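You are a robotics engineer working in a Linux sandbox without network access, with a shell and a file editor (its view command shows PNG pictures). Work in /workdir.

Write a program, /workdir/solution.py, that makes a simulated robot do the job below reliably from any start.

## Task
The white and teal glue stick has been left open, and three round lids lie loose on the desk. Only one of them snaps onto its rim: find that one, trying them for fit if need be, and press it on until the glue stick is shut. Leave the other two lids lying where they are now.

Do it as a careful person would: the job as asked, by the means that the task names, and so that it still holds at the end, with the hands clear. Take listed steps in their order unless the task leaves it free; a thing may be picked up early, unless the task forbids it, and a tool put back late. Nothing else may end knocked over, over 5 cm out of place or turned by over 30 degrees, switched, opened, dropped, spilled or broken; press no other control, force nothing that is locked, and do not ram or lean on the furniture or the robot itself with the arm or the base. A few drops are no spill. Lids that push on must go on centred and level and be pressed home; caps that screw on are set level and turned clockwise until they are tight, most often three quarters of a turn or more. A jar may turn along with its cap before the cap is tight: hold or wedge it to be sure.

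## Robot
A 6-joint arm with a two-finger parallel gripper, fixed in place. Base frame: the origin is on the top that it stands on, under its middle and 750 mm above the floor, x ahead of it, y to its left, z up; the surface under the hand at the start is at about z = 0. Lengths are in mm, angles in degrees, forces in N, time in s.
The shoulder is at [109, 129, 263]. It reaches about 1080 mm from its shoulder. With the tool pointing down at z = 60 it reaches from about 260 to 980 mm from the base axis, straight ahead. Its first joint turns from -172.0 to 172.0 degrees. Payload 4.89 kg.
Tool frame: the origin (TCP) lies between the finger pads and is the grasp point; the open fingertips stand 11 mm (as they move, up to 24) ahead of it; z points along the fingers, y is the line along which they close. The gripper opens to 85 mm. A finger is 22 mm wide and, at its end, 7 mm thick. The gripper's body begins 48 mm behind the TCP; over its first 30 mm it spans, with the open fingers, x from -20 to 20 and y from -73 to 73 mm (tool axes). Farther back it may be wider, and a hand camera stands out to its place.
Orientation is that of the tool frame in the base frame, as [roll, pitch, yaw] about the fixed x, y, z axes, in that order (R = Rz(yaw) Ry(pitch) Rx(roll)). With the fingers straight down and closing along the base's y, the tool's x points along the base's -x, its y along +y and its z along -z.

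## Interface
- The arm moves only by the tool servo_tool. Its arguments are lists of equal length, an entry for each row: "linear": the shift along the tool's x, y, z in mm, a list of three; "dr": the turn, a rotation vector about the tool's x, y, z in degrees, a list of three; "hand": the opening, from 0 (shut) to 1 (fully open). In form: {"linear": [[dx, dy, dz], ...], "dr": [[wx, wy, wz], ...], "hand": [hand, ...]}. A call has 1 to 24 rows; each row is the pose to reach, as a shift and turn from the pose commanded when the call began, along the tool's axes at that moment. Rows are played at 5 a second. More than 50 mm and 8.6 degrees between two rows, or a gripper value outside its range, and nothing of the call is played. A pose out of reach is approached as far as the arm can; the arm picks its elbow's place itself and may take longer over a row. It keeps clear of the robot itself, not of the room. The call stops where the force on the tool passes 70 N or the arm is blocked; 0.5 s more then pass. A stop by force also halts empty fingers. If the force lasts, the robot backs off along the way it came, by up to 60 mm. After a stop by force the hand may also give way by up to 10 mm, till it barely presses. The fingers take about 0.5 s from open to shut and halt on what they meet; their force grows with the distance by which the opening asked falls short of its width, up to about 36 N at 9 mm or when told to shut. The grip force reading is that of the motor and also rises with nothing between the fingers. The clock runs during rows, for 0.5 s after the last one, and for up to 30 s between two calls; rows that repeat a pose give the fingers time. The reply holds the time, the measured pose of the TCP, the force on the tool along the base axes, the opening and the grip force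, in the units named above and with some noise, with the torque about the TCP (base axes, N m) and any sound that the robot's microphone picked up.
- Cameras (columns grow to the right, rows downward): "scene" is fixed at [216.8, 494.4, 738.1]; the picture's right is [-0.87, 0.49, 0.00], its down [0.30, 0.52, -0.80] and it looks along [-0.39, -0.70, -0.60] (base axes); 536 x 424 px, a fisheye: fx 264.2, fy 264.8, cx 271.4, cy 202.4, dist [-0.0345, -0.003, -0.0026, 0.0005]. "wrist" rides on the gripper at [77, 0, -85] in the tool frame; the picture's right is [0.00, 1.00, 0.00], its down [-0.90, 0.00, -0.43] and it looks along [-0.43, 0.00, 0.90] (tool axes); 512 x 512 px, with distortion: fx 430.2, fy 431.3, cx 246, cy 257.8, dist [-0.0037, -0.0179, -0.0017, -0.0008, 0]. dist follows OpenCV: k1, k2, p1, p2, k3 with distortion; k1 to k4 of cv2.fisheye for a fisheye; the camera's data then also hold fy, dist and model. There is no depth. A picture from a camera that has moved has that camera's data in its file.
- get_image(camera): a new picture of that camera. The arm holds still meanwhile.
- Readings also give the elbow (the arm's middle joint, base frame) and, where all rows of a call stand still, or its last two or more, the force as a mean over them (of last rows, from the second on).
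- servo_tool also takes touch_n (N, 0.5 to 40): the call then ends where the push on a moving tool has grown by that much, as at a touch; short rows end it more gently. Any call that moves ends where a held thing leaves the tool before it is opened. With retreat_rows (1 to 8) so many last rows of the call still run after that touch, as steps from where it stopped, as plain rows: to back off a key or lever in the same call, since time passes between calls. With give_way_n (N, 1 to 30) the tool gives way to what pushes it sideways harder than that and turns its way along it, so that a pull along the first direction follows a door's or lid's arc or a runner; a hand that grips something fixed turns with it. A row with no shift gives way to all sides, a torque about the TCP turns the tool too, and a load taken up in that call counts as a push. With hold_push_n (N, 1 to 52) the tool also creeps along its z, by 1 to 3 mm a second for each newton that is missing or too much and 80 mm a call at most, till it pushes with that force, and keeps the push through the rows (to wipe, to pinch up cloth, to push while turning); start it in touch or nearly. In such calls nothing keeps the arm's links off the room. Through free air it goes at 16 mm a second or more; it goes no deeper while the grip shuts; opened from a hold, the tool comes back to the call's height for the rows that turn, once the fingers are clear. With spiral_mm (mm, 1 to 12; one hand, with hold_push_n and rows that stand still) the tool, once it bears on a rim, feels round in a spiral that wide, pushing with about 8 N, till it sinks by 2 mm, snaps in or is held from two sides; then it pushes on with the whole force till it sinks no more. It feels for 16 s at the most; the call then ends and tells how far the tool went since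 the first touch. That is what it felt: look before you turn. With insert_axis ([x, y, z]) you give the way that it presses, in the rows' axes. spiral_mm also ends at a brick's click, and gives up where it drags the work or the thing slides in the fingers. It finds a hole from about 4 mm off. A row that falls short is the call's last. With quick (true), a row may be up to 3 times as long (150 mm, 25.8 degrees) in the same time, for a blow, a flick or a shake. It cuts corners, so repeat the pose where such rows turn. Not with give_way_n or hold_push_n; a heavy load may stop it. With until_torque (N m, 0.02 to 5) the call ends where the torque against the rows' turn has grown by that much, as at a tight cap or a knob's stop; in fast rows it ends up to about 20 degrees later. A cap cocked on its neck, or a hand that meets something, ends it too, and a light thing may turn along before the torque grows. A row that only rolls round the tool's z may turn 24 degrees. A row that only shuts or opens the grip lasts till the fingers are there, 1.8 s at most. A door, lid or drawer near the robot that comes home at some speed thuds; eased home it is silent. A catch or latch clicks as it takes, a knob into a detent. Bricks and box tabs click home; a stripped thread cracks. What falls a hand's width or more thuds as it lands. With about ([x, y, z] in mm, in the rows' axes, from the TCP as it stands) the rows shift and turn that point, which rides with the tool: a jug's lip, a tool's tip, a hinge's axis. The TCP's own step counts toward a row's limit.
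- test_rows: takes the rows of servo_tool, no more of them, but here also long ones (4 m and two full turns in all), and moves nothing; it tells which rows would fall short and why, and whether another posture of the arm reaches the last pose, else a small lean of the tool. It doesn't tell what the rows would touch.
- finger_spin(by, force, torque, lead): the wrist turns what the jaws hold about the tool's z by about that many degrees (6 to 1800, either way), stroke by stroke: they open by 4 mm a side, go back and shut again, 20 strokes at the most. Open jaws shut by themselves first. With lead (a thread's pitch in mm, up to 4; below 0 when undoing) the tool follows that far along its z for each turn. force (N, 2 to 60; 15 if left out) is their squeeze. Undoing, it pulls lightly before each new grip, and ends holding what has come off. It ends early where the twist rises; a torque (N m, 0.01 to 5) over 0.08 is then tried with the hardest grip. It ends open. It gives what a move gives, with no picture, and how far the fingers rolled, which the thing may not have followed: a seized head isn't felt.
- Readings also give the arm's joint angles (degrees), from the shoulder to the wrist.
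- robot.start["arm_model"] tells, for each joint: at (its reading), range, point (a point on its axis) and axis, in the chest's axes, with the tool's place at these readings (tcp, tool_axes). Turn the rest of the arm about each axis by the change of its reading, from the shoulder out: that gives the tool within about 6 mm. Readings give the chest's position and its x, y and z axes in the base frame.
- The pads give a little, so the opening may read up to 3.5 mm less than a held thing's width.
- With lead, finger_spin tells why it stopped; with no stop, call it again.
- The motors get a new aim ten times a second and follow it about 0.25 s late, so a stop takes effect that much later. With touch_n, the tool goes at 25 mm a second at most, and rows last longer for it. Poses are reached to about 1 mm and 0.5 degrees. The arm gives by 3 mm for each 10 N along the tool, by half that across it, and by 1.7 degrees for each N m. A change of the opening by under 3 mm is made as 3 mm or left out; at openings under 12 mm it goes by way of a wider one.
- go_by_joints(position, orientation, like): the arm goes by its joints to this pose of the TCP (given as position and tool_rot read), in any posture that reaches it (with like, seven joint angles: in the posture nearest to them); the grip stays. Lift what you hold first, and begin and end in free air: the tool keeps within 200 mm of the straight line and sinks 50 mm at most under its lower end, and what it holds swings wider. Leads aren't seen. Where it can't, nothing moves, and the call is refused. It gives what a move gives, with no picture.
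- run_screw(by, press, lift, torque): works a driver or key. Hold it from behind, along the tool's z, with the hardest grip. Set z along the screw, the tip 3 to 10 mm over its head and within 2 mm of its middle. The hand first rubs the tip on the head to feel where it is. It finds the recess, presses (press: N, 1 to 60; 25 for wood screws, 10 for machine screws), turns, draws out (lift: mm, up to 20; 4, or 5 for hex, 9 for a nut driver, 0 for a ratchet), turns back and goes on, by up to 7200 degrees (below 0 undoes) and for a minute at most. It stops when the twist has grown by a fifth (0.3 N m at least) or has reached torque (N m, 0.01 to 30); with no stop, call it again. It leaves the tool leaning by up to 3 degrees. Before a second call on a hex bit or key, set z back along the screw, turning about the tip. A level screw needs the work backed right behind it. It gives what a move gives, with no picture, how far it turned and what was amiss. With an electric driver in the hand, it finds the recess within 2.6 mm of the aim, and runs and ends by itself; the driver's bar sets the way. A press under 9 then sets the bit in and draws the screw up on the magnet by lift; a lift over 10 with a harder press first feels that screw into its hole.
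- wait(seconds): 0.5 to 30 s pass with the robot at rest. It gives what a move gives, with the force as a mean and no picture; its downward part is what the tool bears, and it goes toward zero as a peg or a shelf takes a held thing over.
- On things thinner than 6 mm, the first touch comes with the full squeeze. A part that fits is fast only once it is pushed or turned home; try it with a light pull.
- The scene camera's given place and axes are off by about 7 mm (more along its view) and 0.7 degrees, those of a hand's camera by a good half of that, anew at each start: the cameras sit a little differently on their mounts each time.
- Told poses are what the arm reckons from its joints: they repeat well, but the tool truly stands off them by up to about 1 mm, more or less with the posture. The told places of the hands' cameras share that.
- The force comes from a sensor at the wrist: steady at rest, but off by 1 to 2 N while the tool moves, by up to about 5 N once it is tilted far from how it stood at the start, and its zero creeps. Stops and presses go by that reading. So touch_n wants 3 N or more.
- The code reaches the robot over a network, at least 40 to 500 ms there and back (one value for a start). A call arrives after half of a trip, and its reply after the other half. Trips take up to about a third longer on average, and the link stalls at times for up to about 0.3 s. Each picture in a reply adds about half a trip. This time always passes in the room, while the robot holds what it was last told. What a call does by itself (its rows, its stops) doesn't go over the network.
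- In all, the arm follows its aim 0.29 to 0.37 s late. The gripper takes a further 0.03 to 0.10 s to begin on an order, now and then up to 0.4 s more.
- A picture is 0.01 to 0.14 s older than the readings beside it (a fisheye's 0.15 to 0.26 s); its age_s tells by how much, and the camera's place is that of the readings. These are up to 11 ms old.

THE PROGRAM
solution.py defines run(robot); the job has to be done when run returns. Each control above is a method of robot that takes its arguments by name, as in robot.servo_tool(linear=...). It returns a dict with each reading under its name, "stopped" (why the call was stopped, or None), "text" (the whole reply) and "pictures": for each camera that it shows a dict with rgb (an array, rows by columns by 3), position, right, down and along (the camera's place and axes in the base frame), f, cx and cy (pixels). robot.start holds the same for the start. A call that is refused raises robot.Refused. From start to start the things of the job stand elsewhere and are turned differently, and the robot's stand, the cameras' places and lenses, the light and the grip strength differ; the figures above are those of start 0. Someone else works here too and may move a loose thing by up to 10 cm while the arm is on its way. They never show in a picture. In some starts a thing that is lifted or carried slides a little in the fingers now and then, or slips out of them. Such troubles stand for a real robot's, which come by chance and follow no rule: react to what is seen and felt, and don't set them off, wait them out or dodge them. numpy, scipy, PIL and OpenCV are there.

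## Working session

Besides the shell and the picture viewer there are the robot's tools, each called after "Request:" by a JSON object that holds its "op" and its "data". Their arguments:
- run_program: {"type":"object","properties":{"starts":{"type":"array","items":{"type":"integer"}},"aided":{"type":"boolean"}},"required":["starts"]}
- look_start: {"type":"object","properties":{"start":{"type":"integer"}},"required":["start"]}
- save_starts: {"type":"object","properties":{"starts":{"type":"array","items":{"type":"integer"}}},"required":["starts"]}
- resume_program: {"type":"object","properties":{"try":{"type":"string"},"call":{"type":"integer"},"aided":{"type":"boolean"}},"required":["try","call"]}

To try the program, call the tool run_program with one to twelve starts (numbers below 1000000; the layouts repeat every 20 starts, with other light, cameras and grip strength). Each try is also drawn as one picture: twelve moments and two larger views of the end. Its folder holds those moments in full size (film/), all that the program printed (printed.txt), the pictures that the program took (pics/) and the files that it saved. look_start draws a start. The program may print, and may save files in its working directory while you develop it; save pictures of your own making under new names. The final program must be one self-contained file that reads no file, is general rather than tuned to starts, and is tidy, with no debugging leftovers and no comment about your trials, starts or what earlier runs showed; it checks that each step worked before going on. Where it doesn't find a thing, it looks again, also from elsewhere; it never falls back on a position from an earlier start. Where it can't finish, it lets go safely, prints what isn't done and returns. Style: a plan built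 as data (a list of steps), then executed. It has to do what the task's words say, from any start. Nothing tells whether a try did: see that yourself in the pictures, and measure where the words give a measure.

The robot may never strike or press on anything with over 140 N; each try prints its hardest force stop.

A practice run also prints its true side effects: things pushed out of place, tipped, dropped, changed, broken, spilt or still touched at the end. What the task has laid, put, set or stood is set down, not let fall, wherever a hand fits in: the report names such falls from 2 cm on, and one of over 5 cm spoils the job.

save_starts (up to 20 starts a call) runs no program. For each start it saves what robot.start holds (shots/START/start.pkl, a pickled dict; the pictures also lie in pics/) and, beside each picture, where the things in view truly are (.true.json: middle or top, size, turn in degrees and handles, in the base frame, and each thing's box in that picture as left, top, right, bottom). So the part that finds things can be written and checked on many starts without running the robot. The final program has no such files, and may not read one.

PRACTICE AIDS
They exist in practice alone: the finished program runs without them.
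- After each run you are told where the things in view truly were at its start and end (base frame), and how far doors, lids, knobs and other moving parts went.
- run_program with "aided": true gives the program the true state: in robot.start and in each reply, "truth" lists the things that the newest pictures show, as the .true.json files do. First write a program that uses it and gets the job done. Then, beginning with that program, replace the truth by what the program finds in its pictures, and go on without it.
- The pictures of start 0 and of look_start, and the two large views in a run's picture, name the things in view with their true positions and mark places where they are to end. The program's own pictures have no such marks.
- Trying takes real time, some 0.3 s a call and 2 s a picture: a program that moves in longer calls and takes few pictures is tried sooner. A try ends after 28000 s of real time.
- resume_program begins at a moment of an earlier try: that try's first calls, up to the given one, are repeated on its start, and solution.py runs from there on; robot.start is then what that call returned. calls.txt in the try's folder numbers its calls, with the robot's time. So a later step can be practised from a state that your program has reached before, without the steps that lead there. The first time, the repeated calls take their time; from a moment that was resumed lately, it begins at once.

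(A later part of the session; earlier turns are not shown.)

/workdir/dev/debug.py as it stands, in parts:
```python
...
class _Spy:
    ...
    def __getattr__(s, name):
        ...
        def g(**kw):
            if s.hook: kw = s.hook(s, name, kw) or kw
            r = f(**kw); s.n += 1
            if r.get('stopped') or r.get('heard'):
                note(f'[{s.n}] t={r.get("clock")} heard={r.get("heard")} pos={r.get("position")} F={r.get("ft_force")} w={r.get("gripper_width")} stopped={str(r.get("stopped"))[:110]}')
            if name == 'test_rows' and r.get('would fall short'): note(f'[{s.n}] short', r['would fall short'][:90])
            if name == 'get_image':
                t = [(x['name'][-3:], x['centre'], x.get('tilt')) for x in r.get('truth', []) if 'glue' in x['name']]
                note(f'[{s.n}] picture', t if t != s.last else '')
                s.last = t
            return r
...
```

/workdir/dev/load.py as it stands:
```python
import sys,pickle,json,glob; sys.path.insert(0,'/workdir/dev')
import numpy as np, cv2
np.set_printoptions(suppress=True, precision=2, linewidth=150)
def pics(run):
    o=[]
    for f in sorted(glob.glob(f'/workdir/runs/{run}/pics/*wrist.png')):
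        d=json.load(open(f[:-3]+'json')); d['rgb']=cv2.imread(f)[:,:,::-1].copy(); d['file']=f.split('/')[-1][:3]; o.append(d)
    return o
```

View /tmp/m.png

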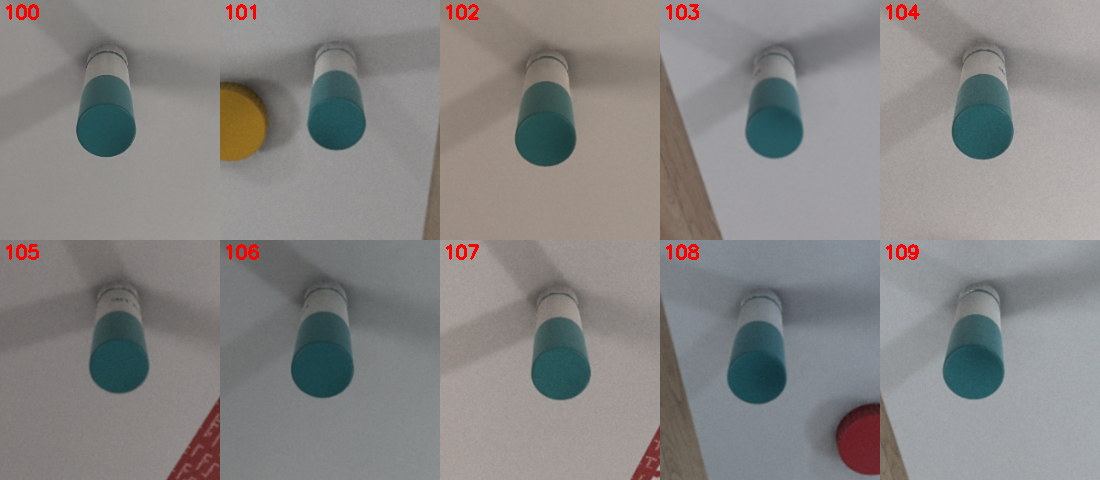

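View /workdir/runs/025_start106/film.png

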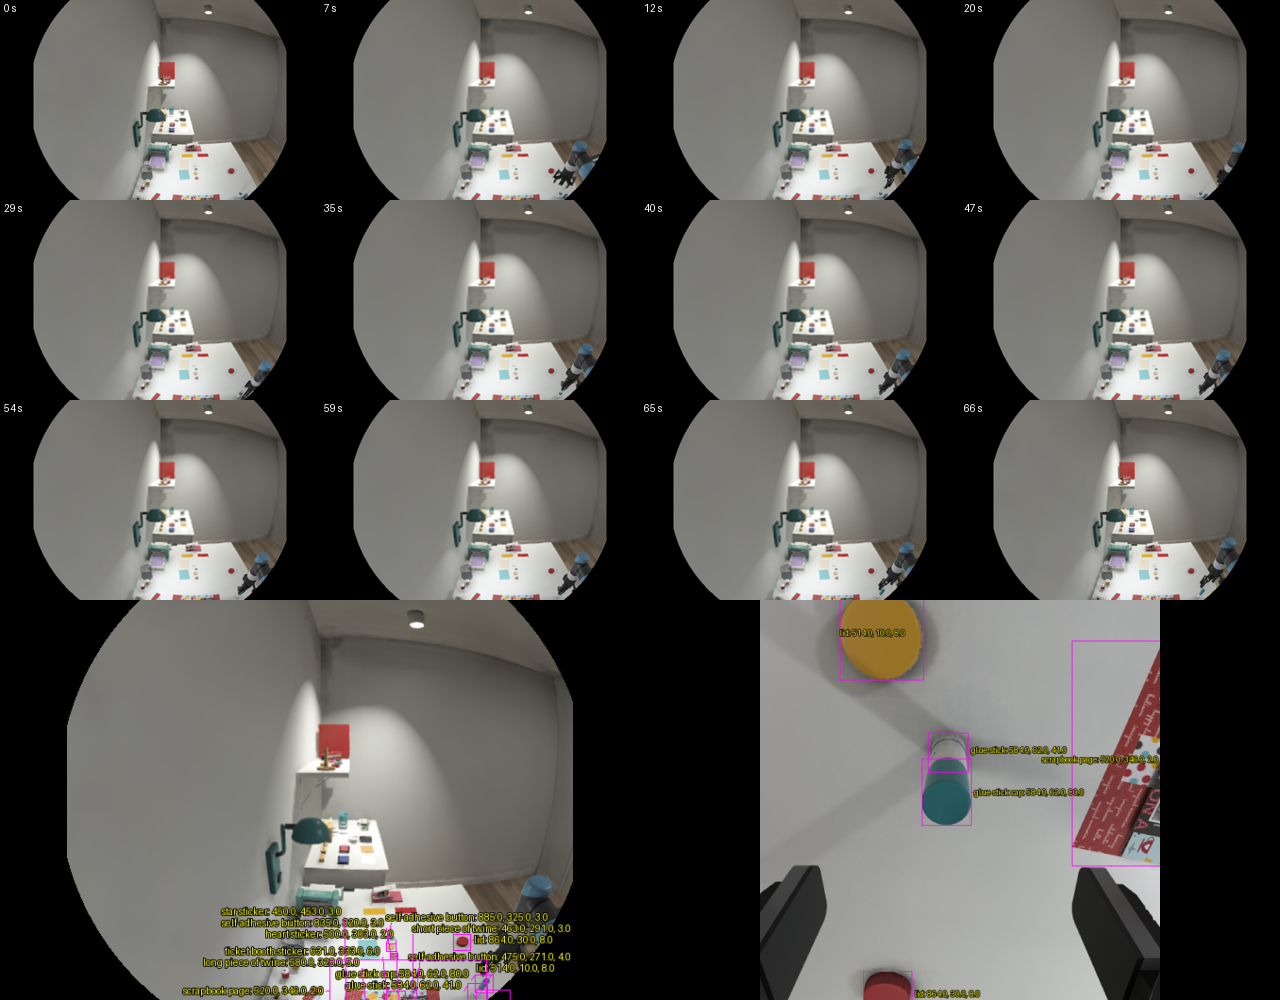

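Request:
{"op": "run_program", "data": {"starts": [5010,6211,7312,8413,9514,10615,11716,12817,13918,14019]}}

```text
start 5010: the program ran to its end; ended at 72 s after 39 calls; force stops 0; side effects: none; picture: runs/026_start5010/film.png
truly, at the start (base frame, mm): glue stick middle [474.0, 51.0, 41.0], turned -45.0 degrees
truly, at the end (base frame, mm): glue stick middle [475.0, 51.0, 41.0], turned -45.0 degrees; glue stick cap middle [475.0, 51.0, 80.0], turned 6.0 degrees; lid middle [397.0, 10.0, 8.0], turned 0.0 degrees; self-adhesive button middle [475.0, 271.0, 4.0], turned 20.0 degrees; short piece of twine middle [463.0, 291.0, 3.0]; heart sticker middle [500.0, 303.0, 2.0], turned 0.0 degrees; lid middle [747.0, 30.0, 8.0], turned 0.0 degrees; long piece of twine middle [580.0, 328.0, 5.0]; scrapbook page middle [520.0, 346.0, 2.0], turned -5.0 degrees; ticket booth sticker middle [631.0, 333.0, 6.0], turned 0.0 degrees; film strip paper middle [210.0, 243.0, 0.0], its own corners [[202.0, 216.0, 0.0], [234.0, 227.0, 0.0], [219.0, 270.0, 0.0], [186.0, 260.0, 0.0]], 100% lying open; paper camera middle [188.0, 243.0, 2.0], its own corners [[166.0, 225.0, 2.0], [192.0, 214.0, 2.0], [210.0, 261.0, 2.0], [185.0, 272.0, 3.0]], 100% lying open; black paper offcut middle [164.0, 216.0, 0.0], its own corners [[157.0, 175.0, 0.0], [199.0, 208.0, 0.0], [175.0, 254.0, 0.0], [123.0, 226.0, 0.0]], 100% lying open; brown tape roll middle [264.0, 337.0, 3.0], turned 0.0 degrees; round paper tag middle [171.0, 277.0, 3.0], its own corners [[152.0, 257.0, 2.0], [192.0, 257.0, 3.0], [190.0, 297.0, 4.0], [149.0, 297.0, 3.0]], 100% lying open; seat ticket middle [139.0, 242.0, 2.0], its own corners [[117.0, 230.0, 2.0], [164.0, 235.0, 2.0], [161.0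, 252.0, 2.0], [114.0, 251.0, 2.0]], 100% lying open
The glue stick is shut.

start 6211: the program ran to its end; ended at 59 s after 36 calls; force stops 0; side effects: none; picture: runs/026_start6211/film.png
truly, at the start (base frame, mm): glue stick middle [393.0, -79.0, 41.0], turned 9.0 degrees
truly, at the end (base frame, mm): glue stick middle [392.0, -79.0, 41.0], turned 9.0 degrees; glue stick cap middle [392.0, -79.0, 80.0], turned -14.0 degrees; lid middle [320.0, 65.0, 8.0], turned 0.0 degrees; lid middle [670.0, 85.0, 8.0], turned 0.0 degrees; self-adhesive button middle [475.0, 271.0, 4.0], turned 20.0 degrees; film strip paper middle [210.0, 243.0, 0.0], its own corners [[202.0, 216.0, 0.0], [234.0, 227.0, 0.0], [219.0, 270.0, 0.0], [186.0, 260.0, 0.0]], 100% lying open; black paper offcut middle [164.0, 216.0, 0.0], its own corners [[157.0, 175.0, 0.0], [199.0, 208.0, 0.0], [175.0, 254.0, 0.0], [123.0, 226.0, 0.0]], 100% lying open; paper camera middle [188.0, 243.0, 2.0], its own corners [[166.0, 225.0, 2.0], [192.0, 214.0, 2.0], [210.0, 261.0, 2.0], [185.0, 272.0, 3.0]], 100% lying open; heart sticker middle [500.0, 303.0, 2.0], turned 0.0 degrees; white tape roll middle [132.0, 244.0, 7.0], turned 0.0 degrees; starry paper card middle [124.0, 238.0, 1.0], its own corners [[89.0, 217.0, 1.0], [164.0, 212.0, 1.0], [159.0, 260.0, 2.0], [84.0, 262.0, 2.0]], 100% lying open; paper ticket middle [131.0, 245.0, 2.0], its own corners [[123.0, 226.0, 2.0], [153.0, 245.0, 2.0], [140.0, 264.0, 3.0], [110.0, 244.0, 2.0]], 100% lying open; round paper tag middle [171.0, 277.0, 3.0], its own corners [[152.0, 257.0, 2.0], [192.0, 257.0, 3.0], [190.0, 297.0, 4.0], [149.0, 297.0, 3.0]], 100% lying open
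The glue stick is shut.

start 7312: the program ran to its end; ended at 57 s after 35 calls; force stops 0; side effects: none; picture: runs/026_start7312/film.png
truly, at the start (base frame, mm): glue stick middle [371.0, 111.0, 41.0], turned -168.0 degrees; lid middle [511.0, 30.0, 8.0], turned 0.0 degrees; glue stick cap middle [570.0, 10.0, 18.0], turned 0.0 degrees
truly, at the end (base frame, mm): glue stick middle [370.0, 111.0, 41.0], turned -168.0 degrees; glue stick cap middle [370.0, 111.0, 80.0], turned 19.0 degrees; lid middle [511.0, 30.0, 8.0], turned 0.0 degrees; self-adhesive button middle [475.0, 271.0, 4.0], turned 20.0 degrees; short piece of twine middle [463.0, 291.0, 3.0]; heart sticker middle [500.0, 303.0, 2.0], turned 0.0 degrees; brown tape roll middle [264.0, 337.0, 3.0], turned 0.0 degrees; scrapbook page middle [520.0, 346.0, 2.0], turned -5.0 degrees; long piece of twine middle [580.0, 328.0, 5.0]; ticket booth sticker middle [631.0, 333.0, 6.0], turned 0.0 degrees; star sticker middle [450.0, 453.0, 3.0], turned 0.0 degrees
The glue stick is shut.

start 8413: the program ran to its end; ended at 375 s after 169 calls; force stops 0; side effects: glue stick/cap tipped; picture: runs/026_start8413/film.png
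truly, at the start (base frame, mm): glue stick middle [393.0, -19.0, 41.0], turned 174.0 degrees; self-adhesive button middle [475.0, 271.0, 4.0], turned 20.0 degrees; heart sticker middle [500.0, 303.0, 2.0], turned 0.0 degrees; short piece of twine middle [463.0, 291.0, 3.0]; long piece of twine middle [580.0, 328.0, 5.0]; scrapbook page middle [520.0, 346.0, 2.0], turned -5.0 degrees; ticket booth sticker middle [631.0, 333.0, 6.0], turned 0.0 degrees; star sticker middle [450.0, 453.0, 3.0], turned 0.0 degrees; lid middle [670.0, 79.0, 8.0], turned 0.0 degrees; brown tape roll middle [264.0, 337.0, 3.0], turned 0.0 degrees; glue stick cap middle [570.0, 10.0, 18.0], turned 0.0 degrees; checked paper scrap middle [470.0, 562.0, 0.0], its own corners [[425.0, 551.0, 0.0], [509.0, 538.0, 0.0], [515.0, 573.0, 0.0], [431.0, 586.0, 0.0]], 100% lying open
truly, at the end (base frame, mm): glue stick middle [393.0, -19.0, 41.0], turned 174.0 degrees; glue stick cap middle [437.0, 13.0, 13.0], turned -144.0 degrees; lid middle [320.0, 59.0, 8.0], turned 0.0 degrees; lid middle [670.0, 79.0, 8.0], turned 0.0 degrees; self-adhesive button middle [475.0, 271.0, 4.0], turned 20.0 degrees; short piece of twine middle [463.0, 291.0, 3.0]; heart sticker middle [500.0, 303.0, 2.0], turned 0.0 degrees; film strip paper middle [210.0, 243.0, 0.0], its own corners [[202.0, 216.0, 0.0], [234.0, 227.0, 0.0], [219.0, 270.0, 0.0], [186.0, 260.0, 0.0]], 100% lying open; paper camera middle [188.0, 243.0, 2.0], its own corners [[166.0, 225.0, 2.0], [192.0, 214.0, 2.0], [210.0, 261.0, 2.0], [185.0, 272.0, 3.0]], 100% lying open; black paper offcut middle [164.0, 216.0, 0.0], its own corners [[157.0, 175.0, 0.0], [199.0, 208.0, 0.0], [175.0, 254.0, 0.0], [123.0, 226.0, 0.0]], 100% lying open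; long piece of twine middle [580.0, 328.0, 5.0]; scrapbook page middle [520.0, 346.0, 2.0], turned -5.0 degrees; brown tape roll middle [264.0, 337.0, 3.0], turned 0.0 degrees; ticket booth sticker middle [631.0, 333.0, 6.0], turned 0.0 degrees; round paper tag middle [171.0, 277.0, 3.0], its own corners [[152.0, 257.0, 2.0], [192.0, 257.0, 3.0], [190.0, 297.0, 4.0], [149.0, 297.0, 3.0]], 100% lying open; white tape roll middle [132.0, 244.0, 7.0], turned 0.0 degrees
Could not slip the cap over the neck: a move ended early (stopped in row 5: the held thing left the tool; the commanded pose is now the measured one).
Could not stand the cap up: the cap is not between the fingers.
Could not stand the cap up: the cap is not between the fingers.
Could not stand the cap up: the cap is not between the fingers.
Could not stand the cap up: the cap is not between the fingers.
Could not stand the cap up: the cap is not between the fingers.
Could not stand the cap up: the cap is not between the fingers.
Could not stand the cap up: the cap is not between the fingers.
Could not stand the cap up: the cap is not between the fingers.
Could not stand the cap up: the cap is not between the fingers.
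Could not stand the cap up: the cap is not between the fingers.
Could not stand the cap up: the cap is not between the fingers.
Not done: the glue stick is still open.

start 9514: the program ran to its end; ended at 68 s after 43 calls; force stops 0; side effects: none; picture: runs/026_start9514/film.png
truly, at the start (base frame, mm): glue stick middle [367.0, -9.0, 41.0], turned 176.0 degrees; lid middle [320.0, 112.0, 8.0], turned 0.0 degrees; glue stick cap middle [570.0, 10.0, 18.0], turned 0.0 degrees; self-adhesive button middle [475.0, 271.0, 4.0], turned 20.0 degrees; short piece of twine middle [463.0, 291.0, 3.0]; heart sticker middle [500.0, 303.0, 2.0], turned 0.0 degrees; lid middle [670.0, 132.0, 8.0], turned 0.0 degrees; long piece of twine middle [580.0, 328.0, 5.0]; film strip paper middle [210.0, 243.0, 0.0], its own corners [[202.0, 216.0, 0.0], [234.0, 227.0, 0.0], [219.0, 270.0, 0.0], [186.0, 260.0, 0.0]], 100% lying open; scrapbook page middle [520.0, 346.0, 2.0], turned -5.0 degrees; paper camera middle [188.0, 243.0, 2.0], its own corners [[166.0, 225.0, 2.0], [192.0, 214.0, 2.0], [210.0, 261.0, 2.0], [185.0, 272.0, 3.0]], 100% lying open; brown tape roll middle [264.0, 337.0, 3.0], turned 0.0 degrees; black paper offcut middle [164.0, 216.0, 0.0], its own corners [[157.0, 175.0, 0.0], [199.0, 208.0, 0.0], [175.0, 254.0, 0.0], [123.0, 226.0, 0.0]], 100% lying open; ticket booth sticker middle [631.0, 333.0, 6.0], turned 0.0 degrees; round paper tag middle [171.0, 277.0, 3.0], its own corners [[152.0, 257.0, 2.0], [192.0, 257.0, 3.0], [190.0, 297.0, 4.0], [149.0, 297.0, 3.0]], 100% lying open; white tape roll middle [132.0, 244.0, 7.0], turned 0.0 degrees
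truly, at the end (base frame, mm): glue stick middle [367.0, -8.0, 41.0], turned 176.0 degrees; glue stick cap middle [367.0, -8.0, 80.0], turned -2.0 degrees; lid middle [320.0, 112.0, 8.0], turned 0.0 degrees; film strip paper middle [210.0, 243.0, 0.0], its own corners [[202.0, 216.0, 0.0], [234.0, 227.0, 0.0], [219.0, 270.0, 0.0], [186.0, 260.0, 0.0]], 100% lying open; black paper offcut middle [164.0, 216.0, 0.0], its own corners [[157.0, 175.0, 0.0], [199.0, 208.0, 0.0], [175.0, 254.0, 0.0], [123.0, 226.0, 0.0]], 100% lying open; paper camera middle [188.0, 243.0, 2.0], its own corners [[166.0, 225.0, 2.0], [192.0, 214.0, 2.0], [210.0, 261.0, 2.0], [185.0, 272.0, 3.0]], 100% lying open; lid middle [670.0, 132.0, 8.0], turned 0.0 degrees; white tape roll middle [132.0, 244.0, 7.0], turned 0.0 degrees; round paper tag middle [171.0, 277.0, 3.0], its own corners [[152.0, 257.0, 2.0], [192.0, 257.0, 3.0], [190.0, 297.0, 4.0], [149.0, 297.0, 3.0]], 100% lying open; backing card middle [148.0, 269.0, 2.0], its own corners [[77.0, 222.0, 1.0], [204.0, 208.0, 1.0], [220.0, 314.0, 3.0], [89.0, 331.0, 4.0]], 100% lying open; brown tape roll middle [264.0, 337.0, 3.0], turned 0.0 degrees; scrapbook page middle [520.0, 346.0, 2.0], turned -5.0 degrees
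The glue stick is shut.

start 10615: the program ran to its end; ended at 364 s after 200 calls; force stops 0; side effects: none; picture: runs/026_start10615/film.png
truly, at the start (base frame, mm): glue stick middle [396.0, 60.0, 41.0], turned -112.0 degrees; glue stick cap middle [570.0, 10.0, 18.0], turned 0.0 degrees
truly, at the end (base frame, mm): glue stick middle [396.0, 60.0, 41.0], turned -112.0 degrees; glue stick cap middle [396.0, 60.0, 80.0], turned -18.0 degrees; lid middle [320.0, 79.0, 8.0], turned 0.0 degrees; self-adhesive button middle [475.0, 271.0, 4.0], turned 20.0 degrees; lid middle [670.0, 99.0, 8.0], turned 0.0 degrees; scrapbook page middle [520.0, 346.0, 2.0], turned -5.0 degrees
Could not take the cap: a move ended early (stopped in row 7: the held thing left the tool; the commanded pose is now the measured one).
Could not take the cap: a move ended early (stopped in row 7: the held thing left the tool; the commanded pose is now the measured one).
Could not slip the cap over the neck: a move ended early (stopped in row 11: the held thing left the tool; the commanded pose is now the measured one).
Could not stand the cap up: a move ended early (stopped in row 7: the held thing left the tool; the commanded pose is now the measured one).
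The glue stick is shut.

start 11716: the program ran to its end; ended at 73 s after 53 calls; force stops 0; side effects: none; picture: runs/026_start11716/film.png
truly, at the start (base frame, mm): glue stick middle [746.0, 19.0, 41.0], turned -45.0 degrees; self-adhesive button middle [475.0, 271.0, 4.0], turned 20.0 degrees; short piece of twine middle [463.0, 291.0, 3.0]; heart sticker middle [500.0, 303.0, 2.0], turned 0.0 degrees; long piece of twine middle [580.0, 328.0, 5.0]; scrapbook page middle [520.0, 346.0, 2.0], turned -5.0 degrees; ticket booth sticker middle [631.0, 333.0, 6.0], turned 0.0 degrees; star sticker middle [450.0, 453.0, 3.0], turned 0.0 degrees; brown tape roll middle [264.0, 337.0, 3.0], turned 0.0 degrees; lid middle [505.0, 10.0, 8.0], turned 0.0 degrees; glue stick cap middle [570.0, 10.0, 18.0], turned 0.0 degrees; film strip paper middle [210.0, 243.0, 0.0], its own corners [[202.0, 216.0, 0.0], [234.0, 227.0, 0.0], [219.0, 270.0, 0.0], [186.0, 260.0, 0.0]], 100% lying open; thin tape roll middle [243.0, 417.0, 3.0], turned 0.0 degrees; paper film frame middle [194.0, 282.0, 3.0], its own corners [[188.0, 267.0, 2.0], [206.0, 271.0, 2.0], [199.0, 296.0, 3.0], [181.0, 292.0, 3.0]], 100% lying open; paper camera middle [188.0, 243.0, 2.0], its own corners [[166.0, 225.0, 2.0], [192.0, 214.0, 2.0], [210.0, 261.0, 2.0], [185.0, 272.0, 3.0]], 100% lying open; paper clock face middle [184.0, 245.0, 1.0], its own corners [[170.0, 231.0, 1.0], [199.0, 231.0, 1.0], [198.0, 260.0, 2.0], [169.0, 260.0, 2.0]], 100% lying open
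truly, at the end (base frame, mm): glue stick middle [746.0, 20.0, 41.0], turned -45.0 degrees; glue stick cap middle [746.0, 20.0, 80.0], turned 1.0 degrees; lid middle [855.0, 30.0, 8.0], turned 0.0 degrees; lid middle [505.0, 10.0, 8.0], turned 0.0 degrees; self-adhesive button middle [835.0, 320.0, 3.0], turned 0.0 degrees; ticket booth sticker middle [631.0, 333.0, 6.0], turned 0.0 degrees; self-adhesive button middle [885.0, 325.0, 3.0], turned 25.0 degrees; long piece of twine middle [580.0, 328.0, 5.0]; scrapbook page middle [520.0, 346.0, 2.0], turned -5.0 degrees; self-adhesive button middle [475.0, 271.0, 4.0], turned 20.0 degrees; heart sticker middle [500.0, 303.0, 2.0], turned 0.0 degrees; self-adhesive button middle [985.0, 325.0, 3.0], turned 75.0 degrees; short piece of twine middle [463.0, 291.0, 3.0]; card middle [880.0, 410.0, 0.0], turned 4.0 degrees
The glue stick is shut.

start 12817: the program ran to its end; ended at 92 s after 57 calls; force stops 0; side effects: none; picture: runs/026_start12817/film.png
truly, at the start (base frame, mm): glue stick middle [346.0, 83.0, 41.0], turned 48.0 degrees; self-adhesive button middle [475.0, 271.0, 4.0], turned 20.0 degrees; glue stick cap middle [570.0, 10.0, 18.0], turned 0.0 degrees; short piece of twine middle [463.0, 291.0, 3.0]; heart sticker middle [500.0, 303.0, 2.0], turned 0.0 degrees; long piece of twine middle [580.0, 328.0, 5.0]; scrapbook page middle [520.0, 346.0, 2.0], turned -5.0 degrees; ticket booth sticker middle [631.0, 333.0, 6.0], turned 0.0 degrees; lid middle [670.0, -15.0, 8.0], turned 0.0 degrees; lid middle [320.0, -35.0, 8.0], turned 0.0 degrees
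truly, at the end (base frame, mm): glue stick middle [346.0, 83.0, 41.0], turned 48.0 degrees; glue stick cap middle [466.0, 55.0, 18.0], turned 5.0 degrees; lid middle [320.0, -35.0, 8.0], turned 0.0 degrees; lid middle [670.0, -15.0, 8.0], turned 0.0 degrees; long piece of twine middle [580.0, 328.0, 5.0]; scrapbook page middle [520.0, 346.0, 2.0], turned -5.0 degrees; ticket booth sticker middle [631.0, 333.0, 6.0], turned 0.0 degrees; white tape roll middle [132.0, 244.0, 7.0], turned 0.0 degrees; backing card middle [148.0, 269.0, 2.0], its own corners [[77.0, 222.0, 1.0], [204.0, 208.0, 1.0], [220.0, 314.0, 3.0], [89.0, 331.0, 4.0]], 100% lying open
Could not slip the cap over the neck: a move ended early (stopped in row 8: the held thing left the tool; the commanded pose is now the measured one).
Could not stand the cap up: a move ended early (out of reach).
Could not free the hand: a move ended early (out of reach).
Could not free the hand: a move ended early (out of reach).
Could not free the hand: a move ended early (out of reach).
Could not free the hand: a move ended early (out of reach).
Could not free the hand: a move ended early (out of reach).
Could not free the hand: a move ended early (out of reach).
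Could not free the hand: a move ended early (out of reach).
Could not free the hand: a move ended early (out of reach).
Could not free the hand: a move ended early (out of reach).
Could not free the hand: a move ended early (out of reach).
Could not set the cap down and clear the hand: a move ended early (out of reach).
Not done: the glue stick is still open.

start 13918: the program ran to its end; ended at 61 s after 40 calls; force stops 0; side effects: none; picture: runs/026_start13918/film.png
truly, at the start (base frame, mm): glue stick middle [433.0, 4.0, 41.0], turned -34.0 degrees; glue stick cap middle [570.0, 10.0, 18.0], turned 0.0 degrees; lid middle [670.0, -54.0, 8.0], turned 0.0 degrees; ticket booth sticker middle [631.0, 333.0, 6.0], turned 0.0 degrees; scrapbook page middle [520.0, 346.0, 2.0], turned -5.0 degrees; self-adhesive button middle [835.0, 320.0, 3.0], turned 0.0 degrees; lid middle [320.0, -74.0, 8.0], turned 0.0 degrees; self-adhesive button middle [885.0, 325.0, 3.0], turned 25.0 degrees
truly, at the end (base frame, mm): glue stick middle [434.0, 3.0, 41.0], turned -34.0 degrees; glue stick cap middle [434.0, 3.0, 80.0], turned 0.0 degrees; lid middle [320.0, -74.0, 8.0], turned 0.0 degrees; lid middle [670.0, -54.0, 8.0], turned 0.0 degrees; film strip paper middle [210.0, 243.0, 0.0], its own corners [[202.0, 216.0, 0.0], [234.0, 227.0, 0.0], [219.0, 270.0, 0.0], [186.0, 260.0, 0.0]], 100% lying open; paper camera middle [188.0, 243.0, 2.0], its own corners [[166.0, 225.0, 2.0], [192.0, 214.0, 2.0], [210.0, 261.0, 2.0], [185.0, 272.0, 3.0]], 100% lying open; black paper offcut middle [164.0, 216.0, 0.0], its own corners [[157.0, 175.0, 0.0], [199.0, 208.0, 0.0], [175.0, 254.0, 0.0], [123.0, 226.0, 0.0]], 100% lying open; scrapbook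 page middle [520.0, 346.0, 2.0], turned -5.0 degrees; brown tape roll middle [264.0, 337.0, 3.0], turned 0.0 degrees; round paper tag middle [171.0, 277.0, 3.0], its own corners [[152.0, 257.0, 2.0], [192.0, 257.0, 3.0], [190.0, 297.0, 4.0], [149.0, 297.0, 3.0]], 100% lying open; white tape roll middle [132.0, 244.0, 7.0], turned 0.0 degrees; backing card middle [148.0, 269.0, 2.0], its own corners [[77.0, 222.0, 1.0], [204.0, 208.0, 1.0], [220.0, 314.0, 3.0], [89.0, 331.0, 4.0]], 100% lying open
The glue stick is shut.

start 14019: the program ran to its end; ended at 76 s after 42 calls; force stops 0; side effects: none; picture: runs/026_start14019/film.png
truly, at the start (base frame, mm): glue stick middle [458.0, -429.0, 41.0], turned 82.0 degrees; lid middle [267.0, -309.0, 8.0], turned 135.0 degrees; glue stick cap middle [226.0, -240.0, 18.0], turned 135.0 degrees; lid middle [528.0, -542.0, 8.0], turned 135.0 degrees
truly, at the end (base frame, mm): glue stick middle [457.0, -428.0, 41.0], turned 82.0 degrees; glue stick cap middle [457.0, -428.0, 80.0], turned 143.0 degrees; lid middle [528.0, -542.0, 8.0], turned 135.0 degrees; lid middle [267.0, -309.0, 8.0], turned 135.0 degrees; black paper offcut middle [368.0, -673.0, 0.0], its own corners [[401.0, -649.0, 0.0], [348.0, -643.0, 0.0], [333.0, -692.0, 0.0], [390.0, -709.0, 0.0]], 100% lying open; film strip paper middle [316.0, -660.0, 0.0], its own corners [[341.0, -646.0, 0.0], [310.0, -631.0, 0.0], [291.0, -673.0, 0.0], [321.0, -688.0, 0.0]], 100% lying open; paper camera middle [332.0, -675.0, 2.0], its own corners [[360.0, -678.0, 2.0], [349.0, -652.0, 2.0], [303.0, -672.0, 2.0], [314.0, -698.0, 3.0]], 100% lying open; seat ticket middle [367.0, -709.0, 2.0], its own corners [[391.0, -716.0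, 2.0], [354.0, -687.0, 2.0], [345.0, -700.0, 2.0], [379.0, -733.0, 2.0]], 100% lying open; white tape roll middle [371.0, -716.0, 7.0], turned 135.0 degrees; starry paper card middle [380.0, -717.0, 1.0], its own corners [[420.0, -727.0, 1.0], [370.0, -670.0, 1.0], [340.0, -708.0, 2.0], [392.0, -762.0, 2.0]], 100% lying open; paper ticket middle [370.0, -717.0, 2.0], its own corners [[390.0, -709.0, 2.0], [355.0, -702.0, 2.0], [351.0, -724.0, 3.0], [386.0, -732.0, 2.0]], 100% lying open; round paper tag middle [320.0, -712.0, 3.0], its own corners [[347.0, -711.0, 2.0], [318.0, -682.0, 3.0], [292.0, -712.0, 4.0], [321.0, -741.0, 3.0]], 100% lying open; sheet of clear wrapping film middle [346.0, -723.0, 1.0], its own corners [[435.0, -743.0, 0.0], [351.0, -631.0, 0.0], [254.0, -701.0, 2.0], [344.0, -815.0, 3.0]], 100% lying open; backing card middle [342.0, -722.0, 2.0], its own corners [[425.0, -739.0, 1.0], [345.0, -639.0, 1.0], [259.0, -703.0, 3.0], [339.0, -807.0, 4.0]], 100% lying open; self-adhesive button middle [109.0, -492.0, 4.0], turned 155.0 degrees; brown tape roll middle [211.0, -688.0, 3.0], turned 135.0 degrees
The glue stick is shut.
```

```bash
cd /workdir; ls runs/026_start8413/pics | grep wrist.png | cut -c1-3 | tr '\n' ' '; echo; ls runs/026_start12817/pics | grep wrist.png | cut -c1-3 | tr '\n' ' '; echo; sed -n '20,57p' runs/026_start12817/calls.txt | tr '\n' ';' | cut -c1-1200; python3 - <<'EOF'
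import sys; sys.path.insert(0,'/workdir/dev')
from load import *
A=pics('026_start8413'); B=pics('026_start12817')
sel=A[10:14]+B[-2:]
ims=[]
for p in sel:
    im=p['rgb'].copy(); cv2.putText(im,p['file'],(5,25),0,0.9,(255,0,0),2); ims.append(im); print(p['file'],np.array(p['position']),np.array(p['along']))
M=np.vstack([np.hstack(ims[:3]),np.hstack(ims[3:])]); cv2.imwrite('/tmp/m.png',cv2.resize(M,None,fx=.8,fy=.8,interpolation=cv2.INTER_AREA)[:,:,::-1])
EOF
```

```text
000 002 005 007 010 012 015 018 025 028 035 038 040 048 053 066 068 075 080 082 089 094 096 102 107 110 116 120 123 129 133 136 141 146 148 154 159 161 167 171 173 179 184 186 191 196 198 204 
000 002 004 007 009 012 014 017 023 026 033 035 038 045 
20 34.2 s servo_tool;21 36.4 s servo_tool;22 36.6 s get_image;23 39.1 s servo_tool;24 40.6 s servo_tool;25 42.5 s servo_tool;26 44.5 s servo_tool;27 44.7 s get_image;28 47.7 s servo_tool;29 47.9 s get_image;30 52.1 s servo_tool;31 52.3 s get_image;32 53.0 s test_rows;33 54.5 s servo_tool;34 57.1 s servo_tool;35 62.8 s servo_tool;36 64.0 s servo_tool;37 64.2 s get_image;38 65.8 s servo_tool;39 67.3 s servo_tool;40 70.8 s servo_tool;41 72.9 s servo_tool;42 74.4 s servo_tool;43 76.3 s servo_tool;44 77.8 s servo_tool;45 79.3 s servo_tool;46 80.5 s servo_tool;47 81.6 s servo_tool;48 82.6 s servo_tool;49 83.7 s servo_tool;50 84.7 s servo_tool;51 85.8 s servo_tool;52 86.8 s servo_tool;53 87.9 s servo_tool;54 89.0 s servo_tool;55 90.0 s servo_tool;56 91.0 s servo_tool;57 92.1 s servo_tool;
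035 [417.3  -3.8 397.1] [ 0.27 -0.01 -0.96]
038 [433.  107.4 229.5] [ 0.27 -0.34 -0.9 ]
040 [443.6 -68.9 228.9] [ 0.23  0.36 -0.9 ]
048 [476.6  97.  109.6] [ 0.13 -0.42 -0.9 ]
038 [418.1 -39.2 229.1] [ 0.2   0.39 -0.9 ]
045 [504.3  77.5 135.5] [-0.43 -0.24 -0.87]
```

View /tmp/m.png

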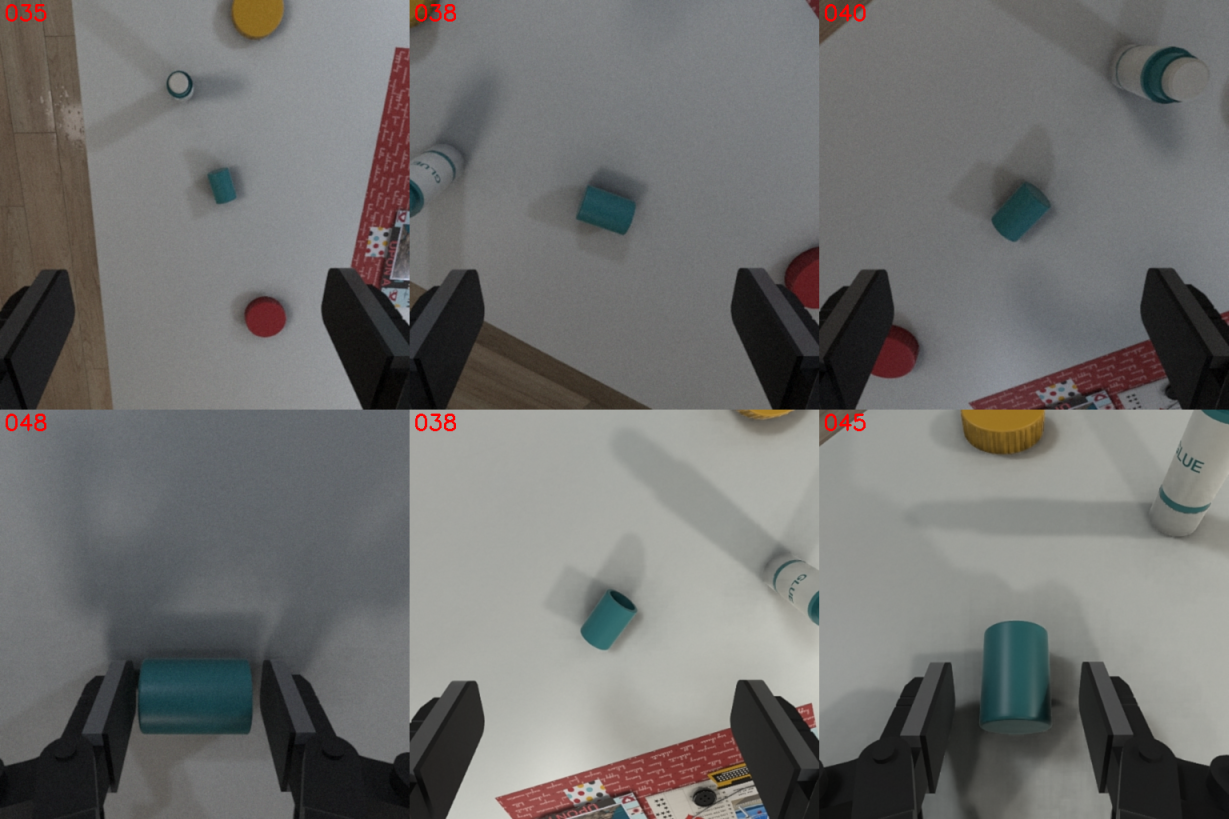

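```bash
cd /workdir; python3 - <<'EOF'
import sys; sys.path.insert(0,'/workdir/dev')
from load import *
A={p['file']:p for p in pics('026_start8413')}
ims=[]
for f in ('053','066','068','075','080','089'):
    p=A[f]; im=p['rgb'].copy(); cv2.putText(im,p['file'],(5,25),0,0.9,(255,0,0),2); ims.append(im); print(p['file'],np.array(p['position']),np.array(p['along']))
M=np.vstack([np.hstack(ims[:3]),np.hstack(ims[3:])]); cv2.imwrite('/tmp/m.png',cv2.resize(M,None,fx=.8,fy=.8,interpolation=cv2.INTER_AREA)[:,:,::-1])
EOF
```

```text
053 [422.8  19.7 284.7] [ 0.43  0.02 -0.9 ]
066 [433.8 107.6 229.6] [ 0.27 -0.34 -0.9 ]
068 [378.9 -77.  229.7] [ 0.24  0.36 -0.9 ]
075 [375.9 -32.1 110.7] [ 0.35  0.25 -0.9 ]
080 [373.4  98.8 228.6] [ 0.26 -0.35 -0.9 ]
089 [376.9 -32.4 109.6] [ 0.35  0.25 -0.9 ]
```

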